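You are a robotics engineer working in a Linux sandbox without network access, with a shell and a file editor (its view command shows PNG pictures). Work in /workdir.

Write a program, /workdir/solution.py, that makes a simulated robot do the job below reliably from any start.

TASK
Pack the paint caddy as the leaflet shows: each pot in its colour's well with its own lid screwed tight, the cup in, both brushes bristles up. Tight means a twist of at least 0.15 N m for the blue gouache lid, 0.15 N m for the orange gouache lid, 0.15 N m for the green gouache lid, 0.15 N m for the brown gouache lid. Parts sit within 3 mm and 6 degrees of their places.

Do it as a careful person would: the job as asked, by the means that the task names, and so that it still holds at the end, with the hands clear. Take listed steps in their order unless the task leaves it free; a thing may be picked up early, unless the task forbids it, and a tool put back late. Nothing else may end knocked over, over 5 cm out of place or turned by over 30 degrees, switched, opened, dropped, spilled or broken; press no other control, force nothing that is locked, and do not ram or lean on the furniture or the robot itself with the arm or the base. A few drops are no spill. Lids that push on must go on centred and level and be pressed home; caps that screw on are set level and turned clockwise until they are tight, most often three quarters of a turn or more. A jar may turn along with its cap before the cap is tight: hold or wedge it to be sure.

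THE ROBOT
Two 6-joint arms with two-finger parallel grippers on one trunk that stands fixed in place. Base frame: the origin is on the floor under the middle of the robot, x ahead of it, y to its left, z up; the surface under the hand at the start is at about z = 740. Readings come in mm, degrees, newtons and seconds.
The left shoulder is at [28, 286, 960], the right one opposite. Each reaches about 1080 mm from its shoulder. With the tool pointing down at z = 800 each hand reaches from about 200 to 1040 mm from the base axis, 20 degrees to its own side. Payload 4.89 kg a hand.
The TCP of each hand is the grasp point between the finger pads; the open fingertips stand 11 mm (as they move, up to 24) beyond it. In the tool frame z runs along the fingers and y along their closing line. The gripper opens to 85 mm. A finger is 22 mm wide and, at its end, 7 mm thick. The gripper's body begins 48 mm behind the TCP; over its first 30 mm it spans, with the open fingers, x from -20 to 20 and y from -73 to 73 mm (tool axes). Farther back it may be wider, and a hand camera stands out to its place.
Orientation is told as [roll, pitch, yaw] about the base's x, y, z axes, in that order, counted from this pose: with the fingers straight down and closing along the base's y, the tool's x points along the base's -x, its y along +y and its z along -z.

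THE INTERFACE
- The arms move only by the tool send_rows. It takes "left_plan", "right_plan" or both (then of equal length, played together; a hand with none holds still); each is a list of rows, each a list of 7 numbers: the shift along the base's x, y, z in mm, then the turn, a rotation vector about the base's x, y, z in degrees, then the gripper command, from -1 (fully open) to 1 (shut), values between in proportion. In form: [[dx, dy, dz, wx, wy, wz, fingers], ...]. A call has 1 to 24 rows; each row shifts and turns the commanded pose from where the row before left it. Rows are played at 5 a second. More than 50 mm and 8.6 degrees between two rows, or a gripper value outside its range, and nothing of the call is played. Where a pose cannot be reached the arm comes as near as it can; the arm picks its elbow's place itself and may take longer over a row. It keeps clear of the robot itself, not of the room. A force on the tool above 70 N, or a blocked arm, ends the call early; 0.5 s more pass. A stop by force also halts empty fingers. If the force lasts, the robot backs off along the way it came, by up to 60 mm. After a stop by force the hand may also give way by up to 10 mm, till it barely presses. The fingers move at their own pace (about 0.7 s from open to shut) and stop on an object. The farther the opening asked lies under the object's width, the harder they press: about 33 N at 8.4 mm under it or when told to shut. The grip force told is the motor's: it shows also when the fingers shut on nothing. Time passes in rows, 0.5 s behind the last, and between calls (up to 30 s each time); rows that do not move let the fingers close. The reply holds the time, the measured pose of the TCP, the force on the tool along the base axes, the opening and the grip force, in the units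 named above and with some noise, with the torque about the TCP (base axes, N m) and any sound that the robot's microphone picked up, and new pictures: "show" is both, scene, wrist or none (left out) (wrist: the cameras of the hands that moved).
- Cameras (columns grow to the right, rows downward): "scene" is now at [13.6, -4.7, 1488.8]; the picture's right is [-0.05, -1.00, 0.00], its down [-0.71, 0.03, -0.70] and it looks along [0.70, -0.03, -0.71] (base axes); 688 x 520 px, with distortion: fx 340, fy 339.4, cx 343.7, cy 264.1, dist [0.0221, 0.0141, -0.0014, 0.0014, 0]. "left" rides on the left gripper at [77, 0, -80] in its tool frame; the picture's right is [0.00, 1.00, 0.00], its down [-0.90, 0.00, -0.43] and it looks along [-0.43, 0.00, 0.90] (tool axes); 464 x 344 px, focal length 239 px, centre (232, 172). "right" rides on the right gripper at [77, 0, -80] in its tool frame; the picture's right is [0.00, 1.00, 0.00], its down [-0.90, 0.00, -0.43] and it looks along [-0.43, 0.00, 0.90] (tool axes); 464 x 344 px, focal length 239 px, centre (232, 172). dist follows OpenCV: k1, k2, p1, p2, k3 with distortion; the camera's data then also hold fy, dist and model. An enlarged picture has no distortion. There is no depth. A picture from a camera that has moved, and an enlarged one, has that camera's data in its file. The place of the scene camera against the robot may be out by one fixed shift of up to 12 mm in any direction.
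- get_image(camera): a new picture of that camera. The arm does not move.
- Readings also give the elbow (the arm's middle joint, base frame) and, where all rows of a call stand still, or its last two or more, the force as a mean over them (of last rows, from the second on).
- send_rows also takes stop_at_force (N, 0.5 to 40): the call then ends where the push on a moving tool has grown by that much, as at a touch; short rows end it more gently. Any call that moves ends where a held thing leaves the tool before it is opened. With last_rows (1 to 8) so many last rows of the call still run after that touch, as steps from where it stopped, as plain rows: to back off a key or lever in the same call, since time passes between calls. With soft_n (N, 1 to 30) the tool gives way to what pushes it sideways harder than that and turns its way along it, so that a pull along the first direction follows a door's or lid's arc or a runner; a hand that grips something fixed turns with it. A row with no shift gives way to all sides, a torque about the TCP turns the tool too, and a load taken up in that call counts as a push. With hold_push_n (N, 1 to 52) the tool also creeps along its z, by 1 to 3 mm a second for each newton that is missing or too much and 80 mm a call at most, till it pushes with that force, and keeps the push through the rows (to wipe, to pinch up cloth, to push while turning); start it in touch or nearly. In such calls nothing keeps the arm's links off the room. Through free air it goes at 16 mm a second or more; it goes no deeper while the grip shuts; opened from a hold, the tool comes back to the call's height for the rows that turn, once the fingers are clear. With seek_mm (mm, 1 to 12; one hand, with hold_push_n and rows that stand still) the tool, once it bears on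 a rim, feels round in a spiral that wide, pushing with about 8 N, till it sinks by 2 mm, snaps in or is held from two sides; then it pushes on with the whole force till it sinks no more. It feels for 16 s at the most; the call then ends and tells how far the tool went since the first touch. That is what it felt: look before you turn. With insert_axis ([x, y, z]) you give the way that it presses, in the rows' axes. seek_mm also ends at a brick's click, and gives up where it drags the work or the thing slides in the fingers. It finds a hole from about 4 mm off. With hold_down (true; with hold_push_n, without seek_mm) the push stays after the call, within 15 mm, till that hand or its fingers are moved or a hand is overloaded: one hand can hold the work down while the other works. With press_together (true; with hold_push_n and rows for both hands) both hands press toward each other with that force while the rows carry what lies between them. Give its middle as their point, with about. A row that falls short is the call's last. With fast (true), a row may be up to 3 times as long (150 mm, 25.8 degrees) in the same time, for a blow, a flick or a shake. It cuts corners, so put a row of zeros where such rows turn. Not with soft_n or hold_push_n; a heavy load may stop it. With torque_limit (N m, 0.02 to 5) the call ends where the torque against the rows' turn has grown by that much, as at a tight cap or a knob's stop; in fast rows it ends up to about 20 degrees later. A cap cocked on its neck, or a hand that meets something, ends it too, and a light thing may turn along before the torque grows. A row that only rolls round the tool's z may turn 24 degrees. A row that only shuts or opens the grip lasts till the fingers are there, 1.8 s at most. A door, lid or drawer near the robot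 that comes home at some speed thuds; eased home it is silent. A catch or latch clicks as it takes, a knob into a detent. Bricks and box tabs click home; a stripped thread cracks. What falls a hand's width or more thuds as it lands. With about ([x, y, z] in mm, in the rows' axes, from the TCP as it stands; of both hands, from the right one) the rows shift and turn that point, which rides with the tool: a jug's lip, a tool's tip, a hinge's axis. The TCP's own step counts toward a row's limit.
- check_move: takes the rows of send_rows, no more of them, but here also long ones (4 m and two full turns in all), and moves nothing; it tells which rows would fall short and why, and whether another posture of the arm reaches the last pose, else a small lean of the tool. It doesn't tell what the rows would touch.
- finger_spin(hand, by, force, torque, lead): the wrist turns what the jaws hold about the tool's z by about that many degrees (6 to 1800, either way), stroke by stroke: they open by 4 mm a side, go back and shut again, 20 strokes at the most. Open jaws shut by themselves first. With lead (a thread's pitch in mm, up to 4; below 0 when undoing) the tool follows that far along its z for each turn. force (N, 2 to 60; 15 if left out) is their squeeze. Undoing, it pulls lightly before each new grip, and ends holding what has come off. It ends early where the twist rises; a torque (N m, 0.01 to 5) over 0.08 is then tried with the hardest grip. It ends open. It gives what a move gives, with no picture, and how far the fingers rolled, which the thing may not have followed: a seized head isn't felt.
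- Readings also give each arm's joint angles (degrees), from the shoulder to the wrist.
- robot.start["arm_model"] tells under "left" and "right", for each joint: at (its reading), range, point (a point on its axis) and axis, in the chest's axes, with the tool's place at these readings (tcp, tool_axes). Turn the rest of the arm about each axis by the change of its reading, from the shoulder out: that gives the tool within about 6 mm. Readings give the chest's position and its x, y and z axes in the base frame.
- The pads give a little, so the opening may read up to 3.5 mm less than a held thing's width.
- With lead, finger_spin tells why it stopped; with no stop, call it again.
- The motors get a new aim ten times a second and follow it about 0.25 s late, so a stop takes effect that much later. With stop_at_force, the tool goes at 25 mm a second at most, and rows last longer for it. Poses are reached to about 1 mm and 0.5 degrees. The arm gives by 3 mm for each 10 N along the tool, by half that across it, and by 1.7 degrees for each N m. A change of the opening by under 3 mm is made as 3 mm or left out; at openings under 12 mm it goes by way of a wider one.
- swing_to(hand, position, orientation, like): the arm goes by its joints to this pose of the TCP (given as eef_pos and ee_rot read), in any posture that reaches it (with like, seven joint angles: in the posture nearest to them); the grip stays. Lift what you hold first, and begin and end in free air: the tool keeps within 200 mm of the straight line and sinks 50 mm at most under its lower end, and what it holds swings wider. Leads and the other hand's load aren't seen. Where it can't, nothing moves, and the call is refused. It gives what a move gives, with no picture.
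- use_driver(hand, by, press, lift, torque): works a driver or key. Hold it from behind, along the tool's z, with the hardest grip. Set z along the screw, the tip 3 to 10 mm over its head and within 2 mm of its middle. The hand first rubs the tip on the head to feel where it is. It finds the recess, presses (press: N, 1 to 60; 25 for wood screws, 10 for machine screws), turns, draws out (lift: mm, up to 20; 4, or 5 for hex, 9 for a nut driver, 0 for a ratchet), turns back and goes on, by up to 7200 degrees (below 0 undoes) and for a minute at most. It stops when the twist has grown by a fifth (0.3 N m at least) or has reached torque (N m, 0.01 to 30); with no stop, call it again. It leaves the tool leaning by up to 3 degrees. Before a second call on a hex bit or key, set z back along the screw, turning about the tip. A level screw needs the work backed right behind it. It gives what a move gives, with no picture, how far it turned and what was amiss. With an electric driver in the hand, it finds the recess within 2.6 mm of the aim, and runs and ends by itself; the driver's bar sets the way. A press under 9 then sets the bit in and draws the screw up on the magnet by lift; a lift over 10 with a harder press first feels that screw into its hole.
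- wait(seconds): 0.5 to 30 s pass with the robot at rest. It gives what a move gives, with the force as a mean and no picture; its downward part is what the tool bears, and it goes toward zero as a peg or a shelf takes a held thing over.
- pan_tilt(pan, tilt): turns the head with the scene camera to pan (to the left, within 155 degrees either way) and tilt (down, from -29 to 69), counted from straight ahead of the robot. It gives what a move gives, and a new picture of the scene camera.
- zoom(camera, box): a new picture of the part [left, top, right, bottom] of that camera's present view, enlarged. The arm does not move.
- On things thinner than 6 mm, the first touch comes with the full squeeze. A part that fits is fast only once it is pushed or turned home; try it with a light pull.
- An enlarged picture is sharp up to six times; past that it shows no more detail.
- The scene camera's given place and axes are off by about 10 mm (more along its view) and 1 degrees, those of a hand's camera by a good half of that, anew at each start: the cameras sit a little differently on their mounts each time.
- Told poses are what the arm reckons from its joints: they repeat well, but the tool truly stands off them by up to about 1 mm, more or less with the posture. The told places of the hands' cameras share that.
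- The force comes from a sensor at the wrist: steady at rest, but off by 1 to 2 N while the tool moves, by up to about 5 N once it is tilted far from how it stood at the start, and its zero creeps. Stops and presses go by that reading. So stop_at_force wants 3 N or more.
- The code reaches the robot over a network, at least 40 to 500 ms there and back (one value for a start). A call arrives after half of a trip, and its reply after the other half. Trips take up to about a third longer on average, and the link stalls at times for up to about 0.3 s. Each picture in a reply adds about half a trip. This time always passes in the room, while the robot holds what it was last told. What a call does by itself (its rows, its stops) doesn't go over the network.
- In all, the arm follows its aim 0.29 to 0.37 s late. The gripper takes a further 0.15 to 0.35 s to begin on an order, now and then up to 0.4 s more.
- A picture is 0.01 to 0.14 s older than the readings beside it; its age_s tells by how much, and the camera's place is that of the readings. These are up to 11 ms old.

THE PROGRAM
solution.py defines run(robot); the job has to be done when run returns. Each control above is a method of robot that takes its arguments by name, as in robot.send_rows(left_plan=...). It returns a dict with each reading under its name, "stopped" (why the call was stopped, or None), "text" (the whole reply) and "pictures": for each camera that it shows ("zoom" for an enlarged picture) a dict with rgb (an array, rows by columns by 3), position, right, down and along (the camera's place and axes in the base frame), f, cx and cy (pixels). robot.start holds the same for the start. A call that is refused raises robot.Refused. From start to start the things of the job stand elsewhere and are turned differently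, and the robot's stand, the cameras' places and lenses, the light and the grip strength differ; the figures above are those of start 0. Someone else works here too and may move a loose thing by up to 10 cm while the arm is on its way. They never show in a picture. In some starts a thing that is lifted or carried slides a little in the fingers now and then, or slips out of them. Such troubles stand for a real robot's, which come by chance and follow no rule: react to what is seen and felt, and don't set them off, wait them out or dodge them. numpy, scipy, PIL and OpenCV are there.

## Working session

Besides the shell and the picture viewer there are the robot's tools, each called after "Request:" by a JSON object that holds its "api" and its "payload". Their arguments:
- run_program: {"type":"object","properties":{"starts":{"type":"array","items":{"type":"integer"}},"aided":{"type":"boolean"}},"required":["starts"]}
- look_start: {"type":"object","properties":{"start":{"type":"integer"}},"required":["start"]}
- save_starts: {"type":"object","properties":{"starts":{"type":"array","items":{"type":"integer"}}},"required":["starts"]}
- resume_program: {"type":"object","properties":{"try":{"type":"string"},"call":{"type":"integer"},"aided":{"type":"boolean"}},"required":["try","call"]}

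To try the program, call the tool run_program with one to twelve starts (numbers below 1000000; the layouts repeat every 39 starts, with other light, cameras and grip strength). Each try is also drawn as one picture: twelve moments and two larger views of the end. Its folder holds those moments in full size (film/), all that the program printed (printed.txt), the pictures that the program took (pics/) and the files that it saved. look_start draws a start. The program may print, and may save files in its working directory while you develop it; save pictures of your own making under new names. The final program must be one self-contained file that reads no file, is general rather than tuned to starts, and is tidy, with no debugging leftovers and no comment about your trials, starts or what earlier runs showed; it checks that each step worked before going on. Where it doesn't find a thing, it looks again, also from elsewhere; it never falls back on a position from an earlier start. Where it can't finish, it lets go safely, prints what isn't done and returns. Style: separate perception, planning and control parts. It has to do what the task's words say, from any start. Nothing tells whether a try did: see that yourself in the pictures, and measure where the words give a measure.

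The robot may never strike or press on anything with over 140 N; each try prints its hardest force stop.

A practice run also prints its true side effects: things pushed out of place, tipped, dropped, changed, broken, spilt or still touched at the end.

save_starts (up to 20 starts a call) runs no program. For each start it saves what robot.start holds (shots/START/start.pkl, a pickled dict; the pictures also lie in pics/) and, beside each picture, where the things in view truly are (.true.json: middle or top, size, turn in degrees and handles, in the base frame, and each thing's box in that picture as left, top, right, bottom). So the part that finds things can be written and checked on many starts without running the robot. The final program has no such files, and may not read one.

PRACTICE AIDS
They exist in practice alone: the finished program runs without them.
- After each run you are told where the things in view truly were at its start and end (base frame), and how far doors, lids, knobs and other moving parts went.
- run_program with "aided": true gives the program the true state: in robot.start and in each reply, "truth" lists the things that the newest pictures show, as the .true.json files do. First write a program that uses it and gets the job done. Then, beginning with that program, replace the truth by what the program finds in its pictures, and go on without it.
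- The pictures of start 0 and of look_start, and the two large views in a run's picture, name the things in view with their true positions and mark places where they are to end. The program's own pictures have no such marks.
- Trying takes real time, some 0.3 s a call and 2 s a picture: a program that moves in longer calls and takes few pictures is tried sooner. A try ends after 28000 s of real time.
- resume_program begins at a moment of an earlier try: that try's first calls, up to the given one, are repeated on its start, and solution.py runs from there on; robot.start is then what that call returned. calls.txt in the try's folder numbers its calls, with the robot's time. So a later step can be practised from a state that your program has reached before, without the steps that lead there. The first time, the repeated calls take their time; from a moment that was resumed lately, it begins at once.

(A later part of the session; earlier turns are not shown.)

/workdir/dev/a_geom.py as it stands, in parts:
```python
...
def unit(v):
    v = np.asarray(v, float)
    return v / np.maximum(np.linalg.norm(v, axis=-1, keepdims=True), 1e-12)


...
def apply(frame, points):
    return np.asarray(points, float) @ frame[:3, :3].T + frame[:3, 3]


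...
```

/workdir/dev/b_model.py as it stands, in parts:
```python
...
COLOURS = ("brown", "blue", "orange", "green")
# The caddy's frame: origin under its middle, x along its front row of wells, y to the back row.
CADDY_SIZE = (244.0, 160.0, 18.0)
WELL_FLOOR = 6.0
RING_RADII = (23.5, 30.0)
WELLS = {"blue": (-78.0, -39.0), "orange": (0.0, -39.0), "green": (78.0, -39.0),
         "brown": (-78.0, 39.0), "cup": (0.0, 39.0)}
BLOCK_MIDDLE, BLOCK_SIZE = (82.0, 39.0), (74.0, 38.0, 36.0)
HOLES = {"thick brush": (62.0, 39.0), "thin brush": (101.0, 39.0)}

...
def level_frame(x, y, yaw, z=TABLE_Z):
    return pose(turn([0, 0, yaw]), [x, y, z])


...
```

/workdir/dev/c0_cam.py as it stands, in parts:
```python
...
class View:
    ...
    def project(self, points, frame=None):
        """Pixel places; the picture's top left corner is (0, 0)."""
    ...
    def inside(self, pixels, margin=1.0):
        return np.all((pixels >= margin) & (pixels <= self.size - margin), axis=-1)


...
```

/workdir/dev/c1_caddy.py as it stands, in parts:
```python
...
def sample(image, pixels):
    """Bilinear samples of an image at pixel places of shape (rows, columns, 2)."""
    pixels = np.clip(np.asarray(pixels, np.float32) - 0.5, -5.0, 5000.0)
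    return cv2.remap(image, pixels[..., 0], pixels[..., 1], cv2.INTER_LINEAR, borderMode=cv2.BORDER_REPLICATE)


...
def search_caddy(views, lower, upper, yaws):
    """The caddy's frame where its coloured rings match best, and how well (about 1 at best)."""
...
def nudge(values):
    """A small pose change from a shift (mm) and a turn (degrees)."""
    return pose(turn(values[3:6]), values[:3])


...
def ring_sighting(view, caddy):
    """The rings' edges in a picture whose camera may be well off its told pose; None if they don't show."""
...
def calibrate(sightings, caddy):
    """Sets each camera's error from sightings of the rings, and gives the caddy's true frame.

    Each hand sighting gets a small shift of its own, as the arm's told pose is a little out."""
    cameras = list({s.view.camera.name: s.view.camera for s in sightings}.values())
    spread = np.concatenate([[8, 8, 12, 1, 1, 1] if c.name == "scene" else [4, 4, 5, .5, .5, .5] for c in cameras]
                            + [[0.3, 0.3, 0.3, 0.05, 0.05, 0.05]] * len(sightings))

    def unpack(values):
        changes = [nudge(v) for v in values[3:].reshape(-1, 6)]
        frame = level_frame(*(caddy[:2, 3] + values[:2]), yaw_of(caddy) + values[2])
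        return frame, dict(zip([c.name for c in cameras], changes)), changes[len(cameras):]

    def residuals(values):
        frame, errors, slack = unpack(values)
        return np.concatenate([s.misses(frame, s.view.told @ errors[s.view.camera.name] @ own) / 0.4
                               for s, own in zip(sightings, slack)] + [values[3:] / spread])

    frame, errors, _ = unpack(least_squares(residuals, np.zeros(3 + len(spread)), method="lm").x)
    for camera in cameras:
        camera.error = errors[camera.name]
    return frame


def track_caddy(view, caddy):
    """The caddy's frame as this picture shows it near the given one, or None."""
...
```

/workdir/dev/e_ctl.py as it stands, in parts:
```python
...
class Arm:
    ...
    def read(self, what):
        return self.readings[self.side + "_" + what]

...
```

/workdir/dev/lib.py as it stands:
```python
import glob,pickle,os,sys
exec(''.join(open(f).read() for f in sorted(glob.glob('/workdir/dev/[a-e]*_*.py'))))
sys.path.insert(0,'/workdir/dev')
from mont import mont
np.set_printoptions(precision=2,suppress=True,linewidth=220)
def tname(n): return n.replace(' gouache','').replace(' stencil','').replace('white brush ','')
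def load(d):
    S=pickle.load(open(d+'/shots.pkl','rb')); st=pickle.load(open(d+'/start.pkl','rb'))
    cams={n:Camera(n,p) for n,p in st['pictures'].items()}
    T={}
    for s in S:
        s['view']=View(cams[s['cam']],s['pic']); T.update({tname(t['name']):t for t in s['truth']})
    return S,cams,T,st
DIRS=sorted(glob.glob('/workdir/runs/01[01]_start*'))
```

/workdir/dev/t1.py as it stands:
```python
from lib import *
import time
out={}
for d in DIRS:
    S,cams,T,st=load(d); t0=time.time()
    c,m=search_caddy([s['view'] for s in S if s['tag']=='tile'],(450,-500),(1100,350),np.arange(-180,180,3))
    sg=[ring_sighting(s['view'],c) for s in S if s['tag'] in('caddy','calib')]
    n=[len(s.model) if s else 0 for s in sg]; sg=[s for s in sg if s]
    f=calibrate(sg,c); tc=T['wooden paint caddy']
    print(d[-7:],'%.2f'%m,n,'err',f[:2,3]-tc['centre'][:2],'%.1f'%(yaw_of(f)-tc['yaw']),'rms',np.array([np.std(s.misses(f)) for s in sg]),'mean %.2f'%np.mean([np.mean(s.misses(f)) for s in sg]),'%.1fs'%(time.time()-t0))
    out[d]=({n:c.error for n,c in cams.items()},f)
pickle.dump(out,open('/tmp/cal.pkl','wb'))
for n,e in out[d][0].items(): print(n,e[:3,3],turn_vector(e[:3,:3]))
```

```bash
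cd /workdir/dev; cat mont.py; cat > t2.py <<'E'
from lib import *
S,cams,T,st=load(DIRS[2])
print(T['wooden paint caddy']); print(T['blue pot']); print(list(T))
c=[s for s in S if s['tag']=='calib']
print({k:v for k,v in c[0]['pic'].items() if k!='rgb'})
print({k:v for k,v in [s for s in S if s['tag']=='caddy'][0]['pic'].items() if k!='rgb'})
ims=[cv2.resize(s['view'].rgb,None,fx=1.5,fy=1.5,interpolation=cv2.INTER_CUBIC) for s in c[:3]]
z=[s for s in S if s['tag']=='caddy'][0]['view'].rgb
im=np.vstack([np.hstack(ims[:2]),np.hstack([ims[2],cv2.resize(z,ims[0].shape[1::-1])])])
cv2.imwrite('/tmp/a.png',im[...,::-1])
E
python3 t2.py
```

```text
import sys,pickle,glob,numpy as np,cv2
def mont(ims,out,cols=3,w=600):
    h=int(w*0.75); rows=(len(ims)+cols-1)//cols
    W=np.zeros((rows*h,cols*w,3),np.uint8)
    for k,i in enumerate(ims):
        s=min(w/i.shape[1],h/i.shape[0]); j=cv2.resize(i,None,fx=s,fy=s,interpolation=cv2.INTER_AREA if s<1 else cv2.INTER_CUBIC)[:h,:w]
        W[(k//cols)*h:(k//cols)*h+j.shape[0],(k%cols)*w:(k%cols)*w+j.shape[1]]=j
    cv2.imwrite(out,W[...,::-1])
if __name__=='__main__':
    d=sorted(glob.glob('/workdir/runs/*'))[-1] if sys.argv[1]=='last' else sys.argv[1]
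    S=pickle.load(open(d+'/shots.pkl','rb'))
    idx=[int(a) for a in sys.argv[4:]] or range(len(S))
    print([(i,S[i]['tag'],S[i]['pic']['rgb'].shape[:2]) for i in idx])
    mont([S[i]['pic']['rgb'] for i in idx],'/tmp/a.png',int(sys.argv[2]),int(sys.argv[3]))
{'name': 'wooden paint caddy', 'centre': [773.0, -130.0, 758.0], 'size': [244.0, 160.0, 36.0], 'yaw': -85.0, 'tilt': 0, 'foot_top_z': [740.0, 776.0]}
{'name': 'blue gouache pot', 'centre': [692.0, 236.0, 777.0], 'size': [42.0, 42.0, 50.0], 'yaw': -175.0, 'tilt': 0, 'foot_top_z': [752.0, 802.0]}
['wooden paint caddy', 'blue pot', 'orange pot', 'green pot', 'brown pot', 'cup', 'thick brush', 'thin brush', 'blue lid', 'orange lid', 'green lid', 'brown lid', 'paint pot ware board', 'paint caddy leaflet', 'lid ware board']
{'position': array([737.2, -29.3, 983.6]), 'right': array([ 0.94,  0.34, -0.  ]), 'down': array([ 0.31, -0.85,  0.43]), 'along': array([ 0.14, -0.41, -0.9 ]), 'f': 239.3, 'cx': 232.0, 'cy': 172.0, 'age_s': 0.04}
{'position': array([  14.4,  -14.2, 1491.5]), 'right': array([-0.14, -0.99,  0.  ]), 'down': array([-0.69,  0.1 , -0.72]), 'along': array([ 0.71, -0.1 , -0.7 ]), 'f': 1860.4, 'cx': 315.8, 'cy': 237.6, 'age_s': 0.022}
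```

View /tmp/a.png

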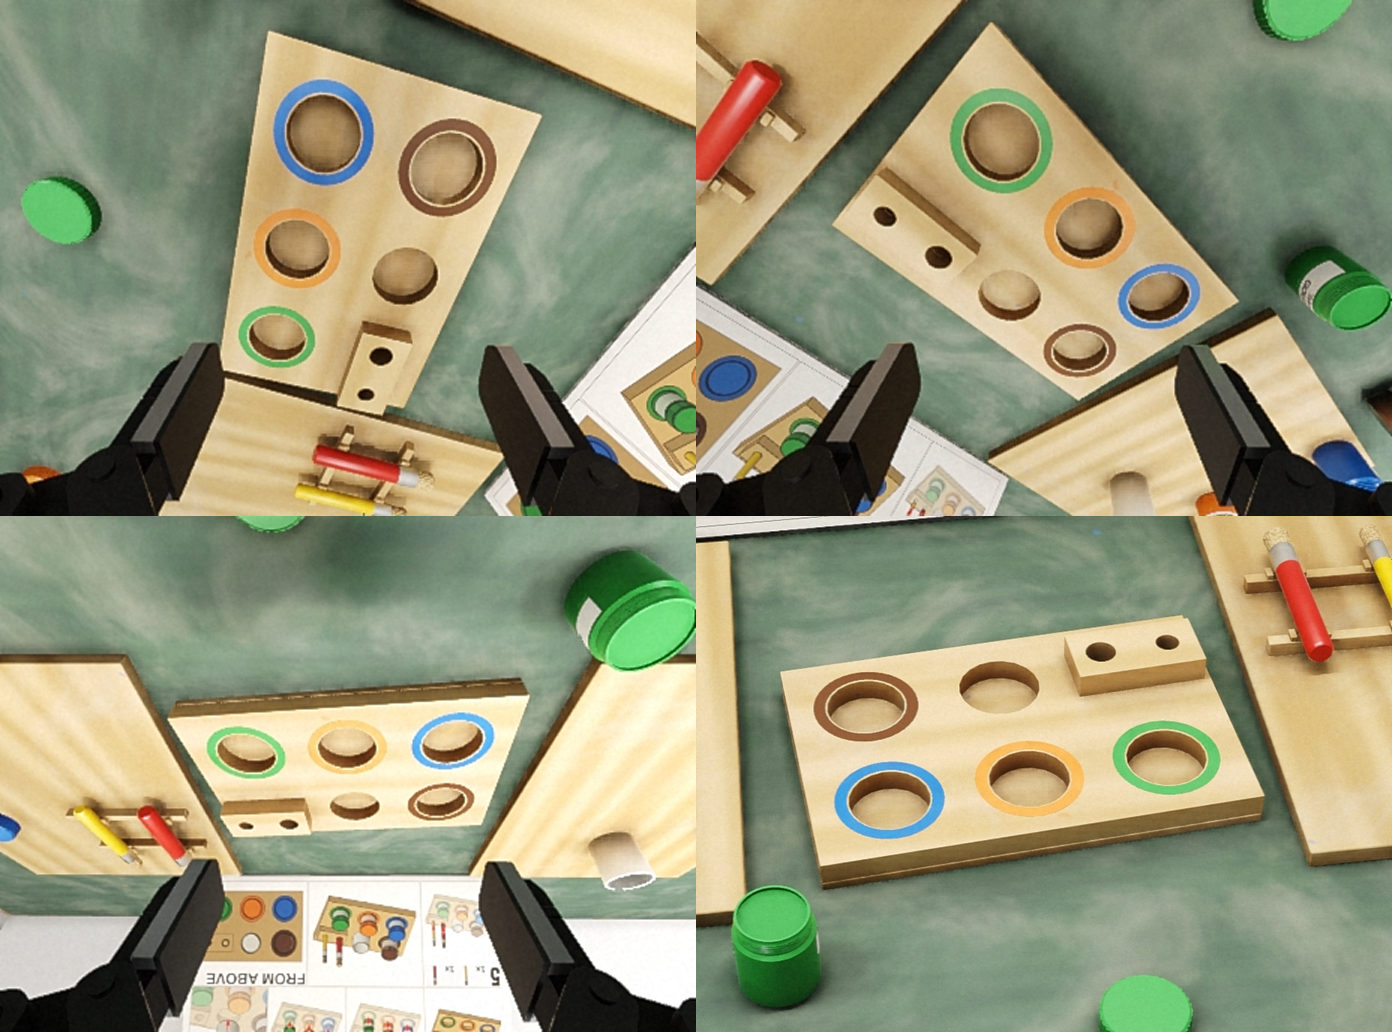

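```bash
cd /workdir/dev; cat > t3.py <<'E'
from lib import *
np.set_printoptions(precision=3)
data=[]
for d in DIRS:
    S,cams,T,st=load(d)
    c,m=search_caddy([s['view'] for s in S if s['tag']=='tile'],(450,-500),(1100,350),np.arange(-180,180,3))
    sg=[ring_sighting(s['view'],c) for s in S if s['tag'] in('caddy','calib')]; sg=[s for s in sg if s]
    tc=T['wooden paint caddy']
    data.append((d,sg,tc))
pickle.dump(data,open('/tmp/sg.pkl','wb'))
E
python3 t3.py; cat > t4.py <<'E'
from lib import *
np.set_printoptions(precision=2)
data=pickle.load(open('/tmp/sg.pkl','rb'))
WC=np.array([WELLS[c] for c in COLOURS])
for d,sg,tc in data:
    hs=[s for s in sg if s.view.camera.name!='scene' and len(s.model)>150]
    for s in hs:
        s.idx=np.argmin(np.linalg.norm(s.model[:,None,:2]-WC[None],axis=-1),1); s.dir=unit(s.model[:,:2]-WC[s.idx])
    def res(v,detail=False):
        fr=level_frame(tc['centre'][0]+v[0],tc['centre'][1]+v[1],tc['yaw']+v[2]); out=[]
        for s in hs:
            k=0 if s.view.camera.name=='left' else 1
            e=v[8+7*k:15+7*k]
            m=np.column_stack([WC[s.idx]*[1+v[4]/78,1+v[5]/39]+(30+v[6])*s.dir,np.full(len(s.idx),18+v[3])])
            p=s.view.project(apply(fr,m),s.view.told@nudge(e))
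            p=s.view.centre+(p-s.view.centre)*(1+e[6]/100)
            out.append(((p-s.pixels)*s.normals).sum(-1)/s.scale)
        if detail: return out
        return np.concatenate(out+[v[8:]*0.01,v[7:8]])
    v=least_squares(res,np.zeros(22),loss='soft_l1',f_scale=0.3).x
    print(d[-7:],v[:7],'L',v[8:15],'R',v[15:],np.array([np.std(r) for r in res(v,True)]))
E
python3 t4.py
```

```text
start11 [ 0.6  -0.2   0.47  2.85  0.54  0.32 -0.12] L [ -3.64  -0.05 -10.82  -0.5    0.6    0.46  -1.35] R [ 0.45  2.83  8.02 -0.56  0.54 -0.36 -0.24] [0.21 0.2  0.23 0.16 0.18 0.19]
_start2 [-0.31  0.03 -0.35 -1.11 -2.42 -1.1  -1.27] L [-1.1  -6.07  0.5   0.56  0.38  0.88  1.24] R [ 6.24 -0.48 27.81  0.74  0.33 -0.31 -3.25] [0.35 0.57 0.25 0.21 0.31]
start14 [-0.63 -0.36 -0.42  3.33 -1.34 -0.64 -0.74] L [-1.41 -2.7   9.58  0.41 -0.3  -0.17 -4.22] R [-0.88 -8.27  6.81 -0.5   0.47  0.21  0.71] [0.34 0.48 0.22 0.32 0.16]
start15 [ 0.12 -0.33 -0.3   2.12  0.24  0.15 -0.2 ] L [ 1.86 -0.38  0.05  0.55  0.19  0.11 -1.18] R [-0.12 -4.04 -8.91  0.25 -0.19 -0.45  0.17] [0.18 0.3  0.22 0.17 0.32 0.18]
start19 [-0.16 -0.67 -0.18  1.59  0.56  0.3  -0.08] L [-6.62 -1.91 -1.55  0.36  0.09 -0.22 -1.26] R [-0.43  0.81 -0.45  1.11 -0.27 -0.16 -1.53] [0.35 0.43 0.24 0.3  0.42 0.26]
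start28 [-0.37  1.05  0.29  1.47 -0.85 -0.39 -0.77] L [-8.7   3.46 -7.05  0.3   0.74  0.52  0.39] R [ 5.63  3.02 12.47  0.94  0.57 -0.27 -1.94] [0.29 0.43 0.19 0.25 0.29 0.24]
start29 [-0.29 -0.27  0.43  2.92 -0.34 -0.11 -0.56] L [ 0.18  3.3   5.54 -0.28  0.4  -0.19  0.24] R [-0.08 -1.43  9.4   0.35  0.03  0.35 -1.54] [0.43 0.5  0.19 0.44 0.57 0.19]
_start3 [   1.52   -0.91   57.54 -221.44   72.5    36.26   27.5 ] L [-175.11   -1.95   14.55   -0.01   24.18  -52.74   -0.47] R [-162.09  -11.23   22.98   -0.32   24.83  -51.4    -0.15] [0.11 0.12 0.1  0.11]
start32 [0.71 0.2  0.12 2.82 1.34 0.72 0.29] L [ 2.13  2.71 -5.86  0.36  0.15 -1.01 -1.9 ] R [  1.74   3.62 -15.43   0.12   0.23  -0.     1.05] [0.33 0.37 0.22 0.34 0.4  0.22]
start36 [ 0.18  0.54 -0.19  3.22  0.11  0.09 -0.37] L [-3.66 -0.77  6.55  0.18 -0.01 -0.09 -1.22] R [-0.36  3.74 -6.19 -0.23  0.13 -0.66 -0.09] [0.15 0.13 0.22 0.16 0.21 0.22]
start37 [ 0.1   0.21 -0.51  2.67 -0.25 -0.2  -0.61] L [ 1.42  1.28  3.14  0.25 -0.69 -0.25 -1.58] R [  1.48 -12.53   1.81  -1.21  -0.07   0.66   2.58] [0.31 0.35 0.17 0.4  0.67]
_start5 [-0.26  0.71 -0.22  2.43  0.53  0.23 -0.17] L [-3.72 -5.51  1.35 -0.51 -0.29 -0.74  2.54] R [-4.46 -1.57  1.5  -0.39 -0.29 -0.13 -1.73] [0.35 0.46 0.26 0.45 0.17]
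start50 [ 0.41 -0.64  0.73  1.61 -0.57 -0.26 -0.45] L [-5.05  8.03  5.67  0.97 -0.17 -0.2  -1.37] R [ 2.07  3.26  5.26 -0.67  0.69 -0.1   0.73] [0.29 0.26 0.23 0.25 0.25 0.17]
_start8 [ 0.47  0.58  0.06  3.61  0.35  0.26 -0.13] L [ 3.65 -2.53 -5.69  0.69 -0.47  0.26  0.23] R [  3.68   0.69 -12.99  -0.02   0.86   0.3    1.07] [0.34 0.37 0.22 0.39 0.38 0.24]
```

```bash
cd /workdir/dev; cat > t4.py <<'E'
from lib import *
np.set_printoptions(precision=2)
data=pickle.load(open('/tmp/sg.pkl','rb'))
WC=np.array([WELLS[c] for c in COLOURS])
V=[]
for d,sg,tc in data:
    hs=[s for s in sg if s.view.camera.name!='scene' and len(s.model)>150]
    if len(hs)<5: continue
    for s in hs:
        s.idx=np.argmin(np.linalg.norm(s.model[:,None,:2]-WC[None],axis=-1),1); s.dir=unit(s.model[:,:2]-WC[s.idx])
    n=len(hs)
    def res(v,detail=False):
        fr=level_frame(tc['centre'][0]+v[0],tc['centre'][1]+v[1],tc['yaw']+v[2]); out=[]
        for i,s in enumerate(hs):
            k=0 if s.view.camera.name=='left' else 1
            e=v[7+6*k:13+6*k]; sl=v[19+6*i:25+6*i]
            m=np.column_stack([WC[s.idx]*[1+v[4]/78,1+v[5]/39]+(30+v[6])*s.dir,np.full(len(s.idx),18+v[3])])
            p=s.view.project(apply(fr,m),s.view.told@nudge(e)@nudge(sl))
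            out.append(((p-s.pixels)*s.normals).sum(-1)/s.scale)
        if detail: return out
        return np.concatenate([np.concatenate(out)/0.25,v[7:19]/np.tile([4,4,5,.5,.5,.5],2),v[19:]/np.tile([.5,.5,.5,.08,.08,.08],n)])
    v=least_squares(res,np.zeros(19+6*n),method='lm').x; V.append(v[:7])
    print(d[-7:],v[:7],'L',v[7:13],'R',v[13:19],np.array([np.std(r) for r in res(v,True)]),np.sqrt((v[19:].reshape(-1,6)**2).mean(0)))
print(np.mean(V,0),np.std(V,0))
E
python3 t4.py
```

```text
start11 [ 0.36 -0.06  0.17  2.55 -0.5  -0.24 -0.52] L [ -2.45  -1.32 -10.24  -0.72   0.38   0.65] R [ 1.45  3.05 11.03 -0.45  0.32 -0.14] [0.14 0.13 0.17 0.11 0.12 0.15] [0.15 0.25 0.13 0.05 0.04 0.03]
_start2 [-0.37 -0.12 -0.18  5.15 -0.2  -0.12 -0.49] L [-2.19 -3.01 -8.6   0.34  0.56  0.66] R [ 6.27 -0.16  9.05  0.13  0.33 -0.39] [0.13 0.13 0.17 0.11 0.14] [0.36 0.16 0.12 0.05 0.03 0.07]
start14 [-0.55  0.03 -0.51  4.25 -0.14 -0.06 -0.3 ] L [ 0.37 -4.65 -3.94 -0.18 -0.61 -0.11] R [-0.6  -7.4   3.55 -0.39  0.43  0.23] [0.12 0.12 0.09 0.12 0.14] [0.34 0.13 0.13 0.07 0.04 0.01]
start15 [ 0.01 -0.19 -0.38  1.43 -0.85 -0.39 -0.6 ] L [ 2.67 -1.19  1.65  0.43  0.03  0.13] R [-0.4  -4.42 -4.33  0.24 -0.12 -0.33] [0.12 0.11 0.17 0.1  0.13 0.14] [0.1  0.27 0.23 0.05 0.03 0.03]
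start19 [-0.3  -0.54 -0.18  1.72 -0.76 -0.37 -0.56] L [-5.17 -2.06 -0.02  0.28 -0.15 -0.33] R [-2.17 -1.15 -0.07  0.66  0.11 -0.04] [0.13 0.11 0.16 0.09 0.11 0.13] [0.15 0.17 0.21 0.05 0.04 0.04]
start28 [-0.3   0.77  0.    2.3  -0.88 -0.44 -0.76] L [-7.17  4.03 -6.35  0.28  0.4   0.6 ] R [5.17 1.33 7.24 0.41 0.61 0.07] [0.13 0.13 0.15 0.11 0.13 0.15] [0.18 0.18 0.21 0.08 0.03 0.04]
start29 [ 0.13 -0.24  0.16  3.42  0.06  0.07 -0.39] L [ 0.94  3.7   4.16 -0.29  0.22 -0.04] R [ 1.18 -1.34  4.35  0.24 -0.23  0.63] [0.16 0.17 0.16 0.12 0.19 0.15] [0.4  0.27 0.2  0.03 0.08 0.06]
start32 [ 0.48  0.23 -0.08  1.09 -0.89 -0.43 -0.55] L [ 2.18  0.43 -1.49  0.09  0.13 -0.73] R [ 3.07  3.57 -3.7   0.34 -0.06 -0.  ] [0.11 0.11 0.15 0.1  0.12 0.13] [0.36 0.39 0.21 0.03 0.03 0.02]
start36 [ 0.14  0.4  -0.55  3.29 -0.33 -0.15 -0.53] L [-3.1  -1.33  5.14  0.03 -0.14  0.2 ] R [ 0.09  3.33 -4.99 -0.32  0.02 -0.35] [0.12 0.12 0.18 0.14 0.17 0.16] [0.18 0.16 0.12 0.05 0.05 0.07]
start37 [ 0.34  0.03 -0.13  4.36 -0.36 -0.16 -0.57] L [-0.16  0.31 -1.84 -0.19 -0.37 -0.4 ] R [ 2.06 -7.58  5.61 -0.32 -0.24 -0.06] [0.12 0.16 0.14 0.13 0.19] [0.17 0.63 0.25 0.02 0.05 0.06]
_start5 [-0.06  0.79 -0.31  4.16 -0.08 -0.02 -0.35] L [-5.15 -3.69  6.75 -0.27  0.03 -0.61] R [-3.47 -1.01 -1.88 -0.51 -0.45 -0.02] [0.12 0.12 0.1  0.15 0.14] [0.4  0.38 0.26 0.04 0.03 0.04]
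start50 [ 0.42 -0.55  0.17  1.62 -0.13 -0.04 -0.28] L [-4.03  6.78  0.81  0.68 -0.38  0.3 ] R [ 4.55  4.49  5.6  -0.4   0.15  0.24] [0.13 0.12 0.18 0.1  0.11 0.13] [0.07 0.4  0.18 0.04 0.03 0.03]
_start8 [ 0.16  0.48 -0.04  2.42 -0.83 -0.4  -0.61] L [ 2.37 -3.72 -0.17  0.6  -0.24  0.4 ] R [ 5.52  1.26 -4.92  0.26  0.46  0.3 ] [0.11 0.12 0.15 0.09 0.11 0.14] [0.34 0.31 0.23 0.03 0.05 0.02]
[ 0.04  0.08 -0.14  2.91 -0.45 -0.21 -0.5 ] [0.32 0.42 0.23 1.25 0.33 0.17 0.13]
```

```bash
cd /workdir/dev; sed -i 's/CADDY_SIZE = (244.0, 160.0, 18.0)/CADDY_SIZE = (244.0, 160.0, 20.3)/; s/RING_RADII = (23.5, 30.0)/RING_RADII = (23.5, 29.7)/' b_model.py; sed -i 's/\[\[0.3, 0.3, 0.3, 0.05, 0.05, 0.05\]\]/[[0.5, 0.5, 0.5, 0.08, 0.08, 0.08]]/; s/@ own) \/ 0.4/@ own) \/ 0.3/' c1_caddy.py; python3 t1.py; cat > t5.py <<'E'
from lib import *
cal=pickle.load(open('/tmp/cal.pkl','rb'))
acc={z:[] for z in (20.3,36)}
gx,gy=np.meshgrid(np.arange(-130,130,0.25),np.arange(90,-90,-0.25))
for d in DIRS:
    S,cams,T,st=load(d); f=cal[d][1]
    for n,c in cams.items(): c.error=cal[d][0][n]
    for s in S:
        if s['tag']!='calib': continue
        v=s['view']; ff=track_caddy(v,f)
        if ff is None: continue
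        for z in acc:
            p=v.project(apply(ff,np.dstack([gx,gy,np.full(gx.shape,z)])))
            im=sample(v.rgb.astype(np.float32),p); im[~v.inside(p)]=np.nan; acc[z].append(im)
ims=[np.nan_to_num(np.nanmedian(acc[z],0)).astype(np.uint8) for z in acc]
pickle.dump(ims,open('/tmp/top.pkl','wb'))
for im in ims:
    for x in range(-120,121,20): cv2.putText(im,str(x),(int((x+130)*4)-10,715),0,0.4,(255,0,0)); cv2.line(im,(int((x+130)*4),690),(int((x+130)*4),700),(255,0,0))
cv2.imwrite('/tmp/a.png',np.vstack([ims[0],ims[1][:360]])[...,::-1])
E
python3 t5.py 2>/dev/null
```

```text
start11 0.30 [240, 239, 240, 84, 240, 219, 231] err [0.99 0.42] 0.6 rms [0.19 1.68 1.18 1.77 0.53 0.48 0.27] mean 0.09 0.8s
_start2 0.50 [240, 240, 232, 197, 240, 219, 123] err [-0.1   0.03] 0.2 rms [0.12 0.85 0.59 0.26 0.16 0.23 0.19] mean 0.09 0.7s
start14 0.37 [240, 240, 240, 159, 240, 214, 240] err [-0.34  0.01] -0.4 rms [0.09 0.46 0.36 0.26 0.51 0.54 0.23] mean -0.01 0.7s
start15 0.60 [240, 240, 240, 233, 240, 240, 237] err [-0.02 -0.25] -0.4 rms [0.14 0.35 0.35 0.28 0.12 0.28 0.17] mean -0.02 0.7s
start19 0.36 [134, 238, 240, 234, 240, 212, 206] err [-0.25 -0.57] -0.3 rms [0.11 0.64 0.44 0.22 0.33 0.34 0.2 ] mean -0.01 0.7s
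start28 0.43 [240, 238, 240, 240, 240, 213, 199] err [-0.14  0.84] 0.1 rms [0.17 0.37 0.38 0.17 0.56 0.54 0.22] mean 0.09 0.7s
start29 0.36 [240, 240, 240, 205, 233, 229, 220] err [ 0.06 -0.25] 0.4 rms [0.12 0.78 0.73 0.19 0.33 0.36 0.25] mean 0.11 0.7s
_start3 0.40 [240, 240, 227, 153, 240, 211, 140] err [ 0.4  -0.92] 0.0 rms [0.11 0.34 0.26 0.14 0.38 0.3  0.12] mean -0.04 0.7s
start32 0.47 [240, 240, 240, 233, 240, 224, 236] err [0.47 0.21] -0.1 rms [0.11 0.59 0.44 0.28 0.38 0.39 0.21] mean -0.05 0.7s
start36 0.55 [240, 240, 240, 216, 230, 240, 193] err [0.2  0.38] -0.4 rms [0.16 0.31 0.14 0.4  0.28 0.31 0.23] mean 0.09 0.7s
start37 0.61 [240, 240, 240, 204, 227, 240, 189] err [ 0.47 -0.06] 0.2 rms [0.13 0.64 0.53 0.29 0.58 0.67 0.3 ] mean 0.10 0.7s
_start5 0.64 [240, 240, 240, 226, 240, 240, 233] err [-0.05  0.8 ] -0.4 rms [0.08 0.54 0.55 0.19 0.33 0.34 0.19] mean 0.03 0.7s
start50 0.45 [240, 240, 240, 235, 240, 226, 234] err [ 0.29 -0.58] 0.1 rms [0.12 0.33 0.2  0.24 0.48 0.29 0.35] mean -0.05 0.7s
_start8 0.69 [240, 240, 240, 231, 240, 222, 236] err [0.26 0.46] 0.0 rms [0.09 0.6  0.33 0.4  0.47 0.39 0.22] mean -0.00 0.7s
scene [-6.17  4.79 18.09] [0.42 0.89 0.84]
right [ 5.35  1.23 -7.64] [0.25 0.5  0.24]
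left [ 2.1  -3.78 -2.78] [ 0.61 -0.19  0.35]bash:  2644 Killed                     python3 t5.py 2> /dev/null
```

View /tmp/a.png

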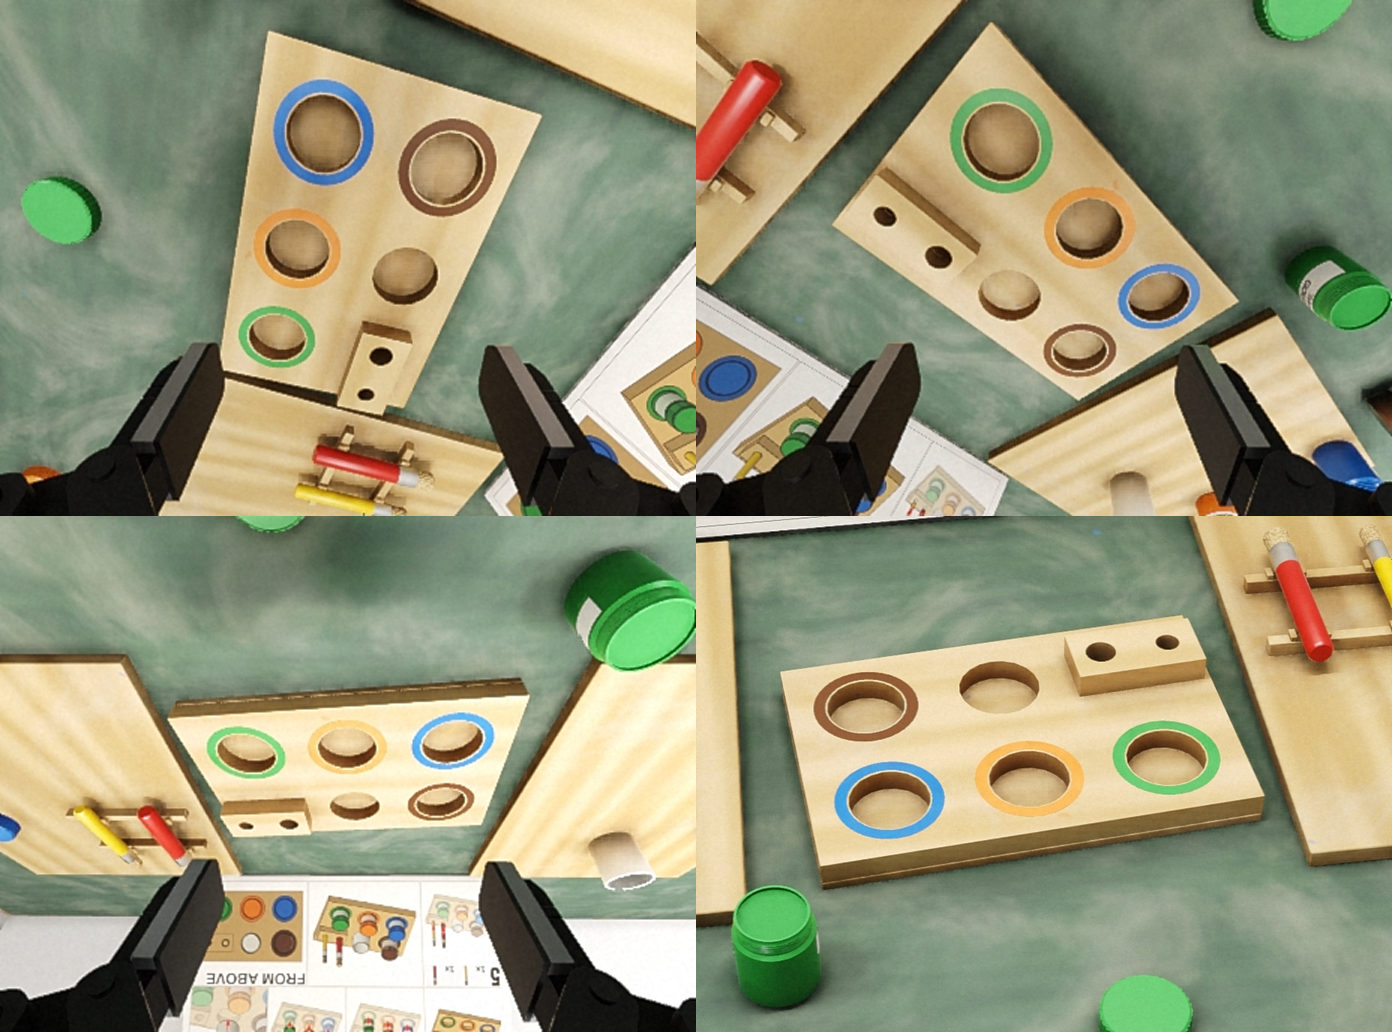

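```bash
cd /workdir/dev; free -g | head -2; nproc; cat > t5.py <<'E'
from lib import *
cal=pickle.load(open('/tmp/cal.pkl','rb'))
gx,gy=np.meshgrid(np.arange(-130,130,0.25),np.arange(90,-90,-0.25))
acc={z:[np.zeros(gx.shape+(3,)),np.zeros(gx.shape+(1,))] for z in (20.3,36)}
for d in DIRS:
    S,cams,T,st=load(d); f=cal[d][1]
    for n,c in cams.items(): c.error=cal[d][0][n]
    for s in S:
        if s['tag']!='calib': continue
        v=s['view']; ff=track_caddy(v,f)
        if ff is None: continue
        for z in acc:
            p=v.project(apply(ff,np.dstack([gx,gy,np.full(gx.shape,z)])))
            im=sample(v.rgb.astype(np.float32),p); m=v.inside(p)[...,None]; acc[z][0]+=im*m; acc[z][1]+=m
ims=[(a/np.maximum(b,1)).astype(np.uint8) for a,b in acc.values()]
pickle.dump(ims,open('/tmp/top.pkl','wb'))
g=ims[1].astype(float).sum(-1)
for x0 in (62,101):
    m=(np.hypot(gx-x0,gy-39)<13); t=(g[m].min()+np.median(g[(np.hypot(gx-x0,gy-39)<14)&(np.hypot(gx-x0,gy-39)>11)]))/2; k=m&(g<t)
    print(gx[k].mean(),gy[k].mean(),np.sqrt(k.sum()/16/np.pi))
for im in ims:
    for x in range(-120,121,20): cv2.putText(im,str(x),(int((x+130)*4)-10,15),0,0.4,(255,0,0)); cv2.line(im,(int((x+130)*4),20),(int((x+130)*4),30),(255,0,0))
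cv2.imwrite('/tmp/a.png',np.vstack([ims[0][:380],ims[1][:330]])[...,::-1])
E
python3 t5.py
```

```text
               total        used        free      shared  buff/cache   available
Mem:               3           0           3           0           0           3
2
60.0480659025788 38.93553008595988 8.332547265022825
100.05639190523199 38.98358835143139 6.348699814766996
```

View /tmp/a.png

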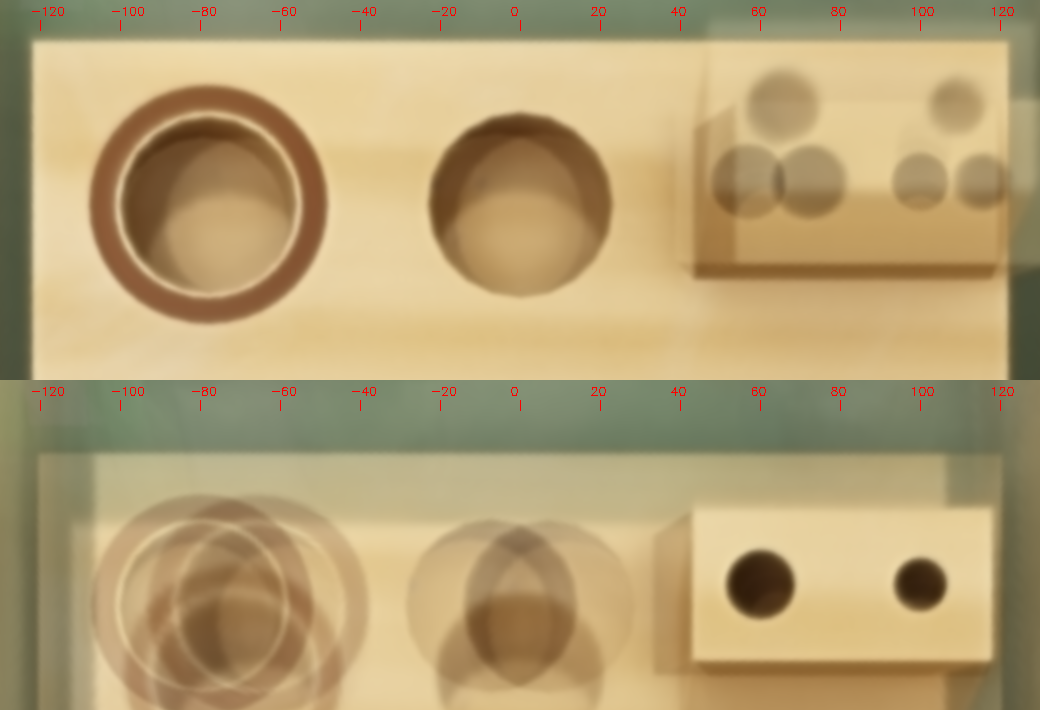

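```bash
cd /workdir/dev; python3 - <<'E'
import re
s=open('b_model.py').read()
s=s.replace('(82.0, 39.0), (74.0, 38.0, 36.0)','(80.5, 39.0), (75.0, 38.0, 36.0)').replace('(62.0, 39.0)','(60.0, 39.0)').replace('(101.0, 39.0)','(100.0, 39.0)')
open('b_model.py','w').write(s)
E
cat > t6.py <<'E'
from lib import *
ims=[]
for k in range(0,40):
    st=pickle.load(open('/workdir/shots/%d/start.pkl'%k,'rb')); ims.append(np.asarray(st['pictures']['scene']['rgb'])[130:400,170:560])
W=np.vstack([np.hstack([cv2.resize(i,(234,162),interpolation=cv2.INTER_AREA) for i in ims[r*6:r*6+6]]) for r in range(6)])
cv2.imwrite('/tmp/a.png',W[...,::-1])
E
python3 t6.py
```

```text
(no output)
```

View /tmp/a.png

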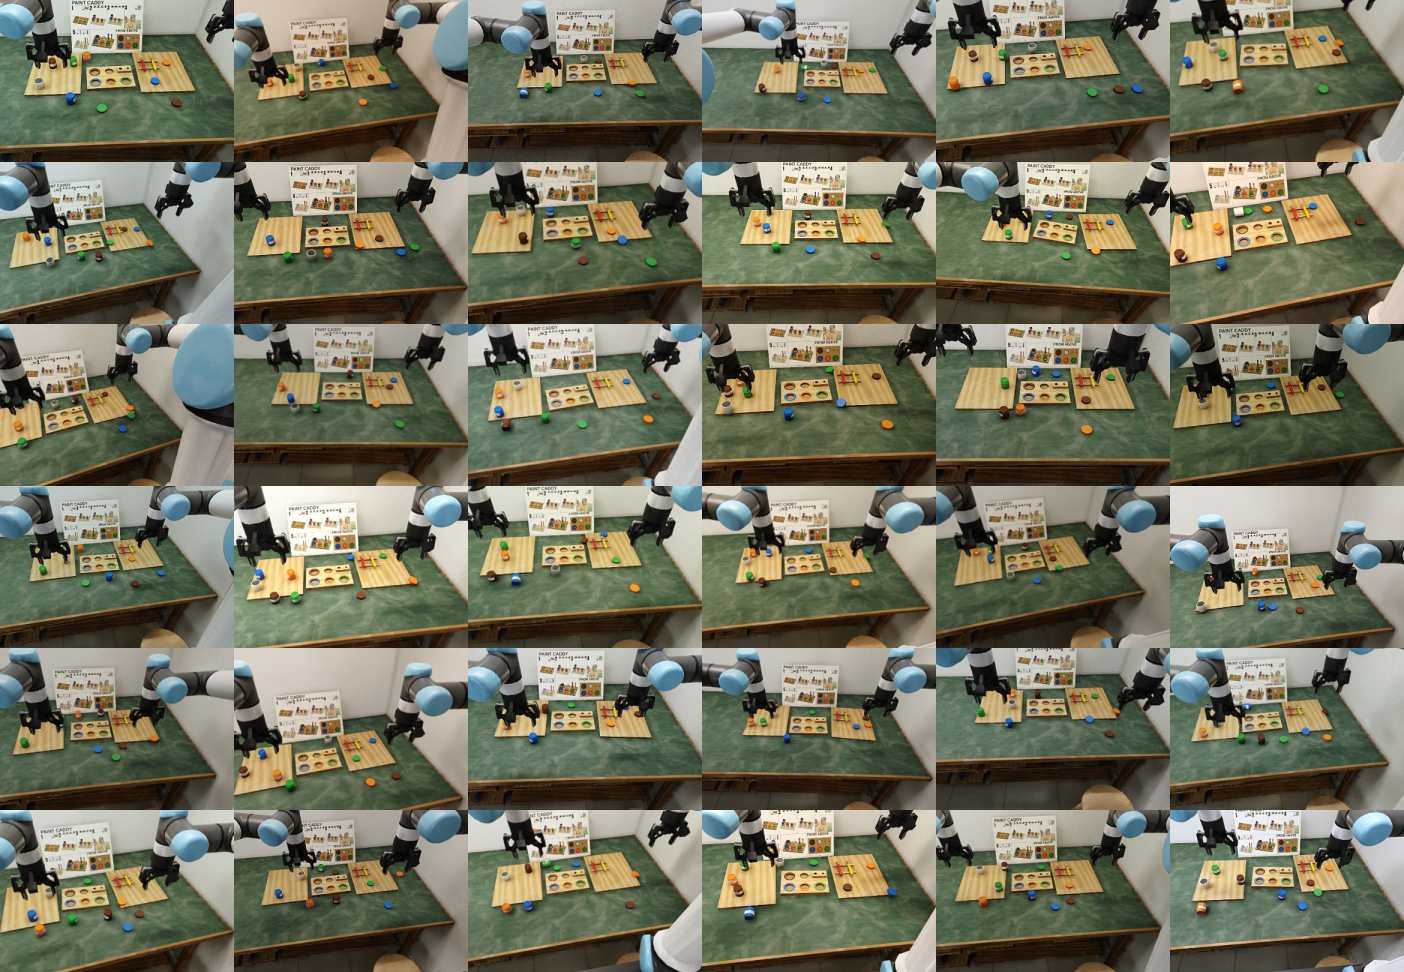

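```bash
cd /workdir/dev; cat > t7.py <<'E'
from lib import *
cal=pickle.load(open('/tmp/cal.pkl','rb'))
def hsv(c): return cv2.cvtColor(np.float32(c).reshape(-1,1,3)/255,cv2.COLOR_RGB2HSV).reshape(-1,3)
for d in DIRS:
    S,cams,T,st=load(d); f=cal[d][1]
    for n,c in cams.items(): c.error=cal[d][0][n]
    line=d[-7:]
    for cam in ('scene','left','right'):
        s=[s for s in S if s['tag'] in('calib','caddy') and s['cam']==cam][0]; v=s['view']
        wp=np.array([[x,y,20.3] for x in range(-110,40,5) for y in (-75,-3,0,3,75)]); tp=np.array([[x,y,0] for x in range(-110,110,5) for y in (-125,-115,-105)])
        for P in (wp,tp):
            p=v.project(apply(f,P)); c=np.median(sample(v.rgb,p[v.inside(p)][None])[0],0); h=hsv(c)[0]
            line+=' | %3d %.2f %.2f'%tuple(h)
        line+=' |'
    print(line)
E
python3 t7.py; python3 -c "
import json,glob
print(open(glob.glob('/workdir/shots/3/pics/*scene.true.json')[0]).read()[:1500])"
```

```text
start11 |  38 0.35 1.00 |  73 0.22 0.60 | |  41 0.39 0.80 |  96 0.20 0.51 | |  42 0.34 0.90 |  97 0.19 0.51 |
_start2 |  41 0.29 0.85 |  97 0.18 0.53 | |  41 0.35 0.95 |  97 0.18 0.59 | |  44 0.32 0.92 | 100 0.19 0.49 |
start14 |  40 0.27 0.94 | 113 0.16 0.59 | |  39 0.35 0.84 | 108 0.16 0.53 | |  37 0.34 0.85 |  98 0.17 0.45 |
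start15 |  41 0.37 0.89 |  94 0.21 0.51 | |  38 0.45 0.96 |  70 0.27 0.51 | |  39 0.46 0.81 |  74 0.28 0.40 |
start19 |  57 0.24 1.00 |  98 0.19 0.69 | |  38 0.36 0.96 |  87 0.20 0.59 | |  44 0.33 0.86 |  98 0.19 0.50 |
start28 |  43 0.30 0.86 | 116 0.15 0.51 | |  35 0.41 0.85 |  91 0.18 0.45 | |  44 0.31 0.90 | 121 0.16 0.47 |
start29 |  43 0.26 0.89 | 120 0.15 0.54 | |  39 0.33 0.86 | 108 0.15 0.51 | |  35 0.38 0.95 |  90 0.19 0.46 |
_start3 |  40 0.28 0.89 | 113 0.16 0.55 | |  43 0.32 0.85 | 122 0.17 0.54 | |  40 0.35 0.96 | 103 0.19 0.52 |
start32 |  43 0.30 0.96 |  96 0.19 0.59 | |  37 0.45 0.89 |  84 0.22 0.51 | |  37 0.37 0.95 |  81 0.20 0.50 |
start36 |  43 0.34 0.93 | 100 0.22 0.55 | |  41 0.39 0.72 | 100 0.20 0.45 | |  40 0.41 0.88 |  95 0.24 0.47 |
start37 |  42 0.33 0.90 | 108 0.18 0.52 | |  39 0.39 0.92 | 104 0.18 0.50 | |  41 0.37 0.84 | 105 0.19 0.45 |
_start5 |  43 0.35 0.87 |  95 0.21 0.50 | |  39 0.44 0.69 |  87 0.24 0.38 | |  39 0.45 0.91 |  81 0.27 0.44 |
start50 |  39 0.35 0.98 |  74 0.23 0.58 | |  39 0.45 0.83 |  76 0.25 0.48 | |  43 0.39 0.85 |  80 0.26 0.47 |
_start8 |  41 0.37 0.89 |  96 0.25 0.48 | |  40 0.41 0.82 |  92 0.25 0.42 | |  40 0.36 0.86 | 108 0.25 0.39 |
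{"time_s": 0.0, "things": [{"name": "wooden paint caddy", "centre": [793.0, -85.0, 758.0], "size": [244.0, 160.0, 36.0], "yaw": -91.0, "tilt": 0, "foot_top_z": [740.0, 776.0], "box": [339, 247, 401, 278]}, {"name": "blue gouache pot", "centre": [612.0, 48.0, 765.0], "size": [42.0, 42.0, 50.0], "yaw": -81.0, "tilt": 0, "foot_top_z": [740.0, 790.0], "box": [329, 284, 341, 300]}, {"name": "orange gouache pot", "centre": [861.0, 239.0, 777.0], "size": [42.0, 42.0, 50.0], "yaw": -92.0, "tilt": 0, "foot_top_z": [752.0, 802.0], "box": [289, 238, 300, 252]}, {"name": "green gouache pot", "centre": [896.0, 33.0, 761.0], "size": [42.0, 42.0, 50.0], "yaw": 179.0, "tilt": 90, "foot_top_z": [731.0, 790.0], "box": [336, 239, 348, 248]}, {"name": "brown gouache pot", "centre": [674.0, 302.0, 777.0], "size": [42.0, 42.0, 50.0], "yaw": 38.0, "tilt": 0, "foot_top_z": [752.0, 802.0], "box": [264, 269, 277, 285]}, {"name": "white brush cup", "centre": [942.0, -109.0, 763.0], "size": [44.0, 44.0, 46.0], "yaw": 52.0, "tilt": 0, "foot_top_z": [740.0, 786.0], "box": [368, 230, 379, 244]}, {"name": "thick stencil brush", "centre": [863.0, -265.0, 770.0], "size": [16.0, 16.0, 116.0], "yaw": -90.0, "tilt": 90, "foot_top_z": [762.0, 778.0], "box": [407, 238, 414, 258]}, {"name": "thin stencil brush", "centre": [863.0, -325.0, 768.0], "size": [12.0, 12.0, 116.0], "yaw": -90.0, "tilt": 90, "foot_top_z": [762.0, 774.0], "box": [421, 239, 429, 258]}, {"name": "blue gouache lid", "centre": [608.0, -112.0, 74
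```

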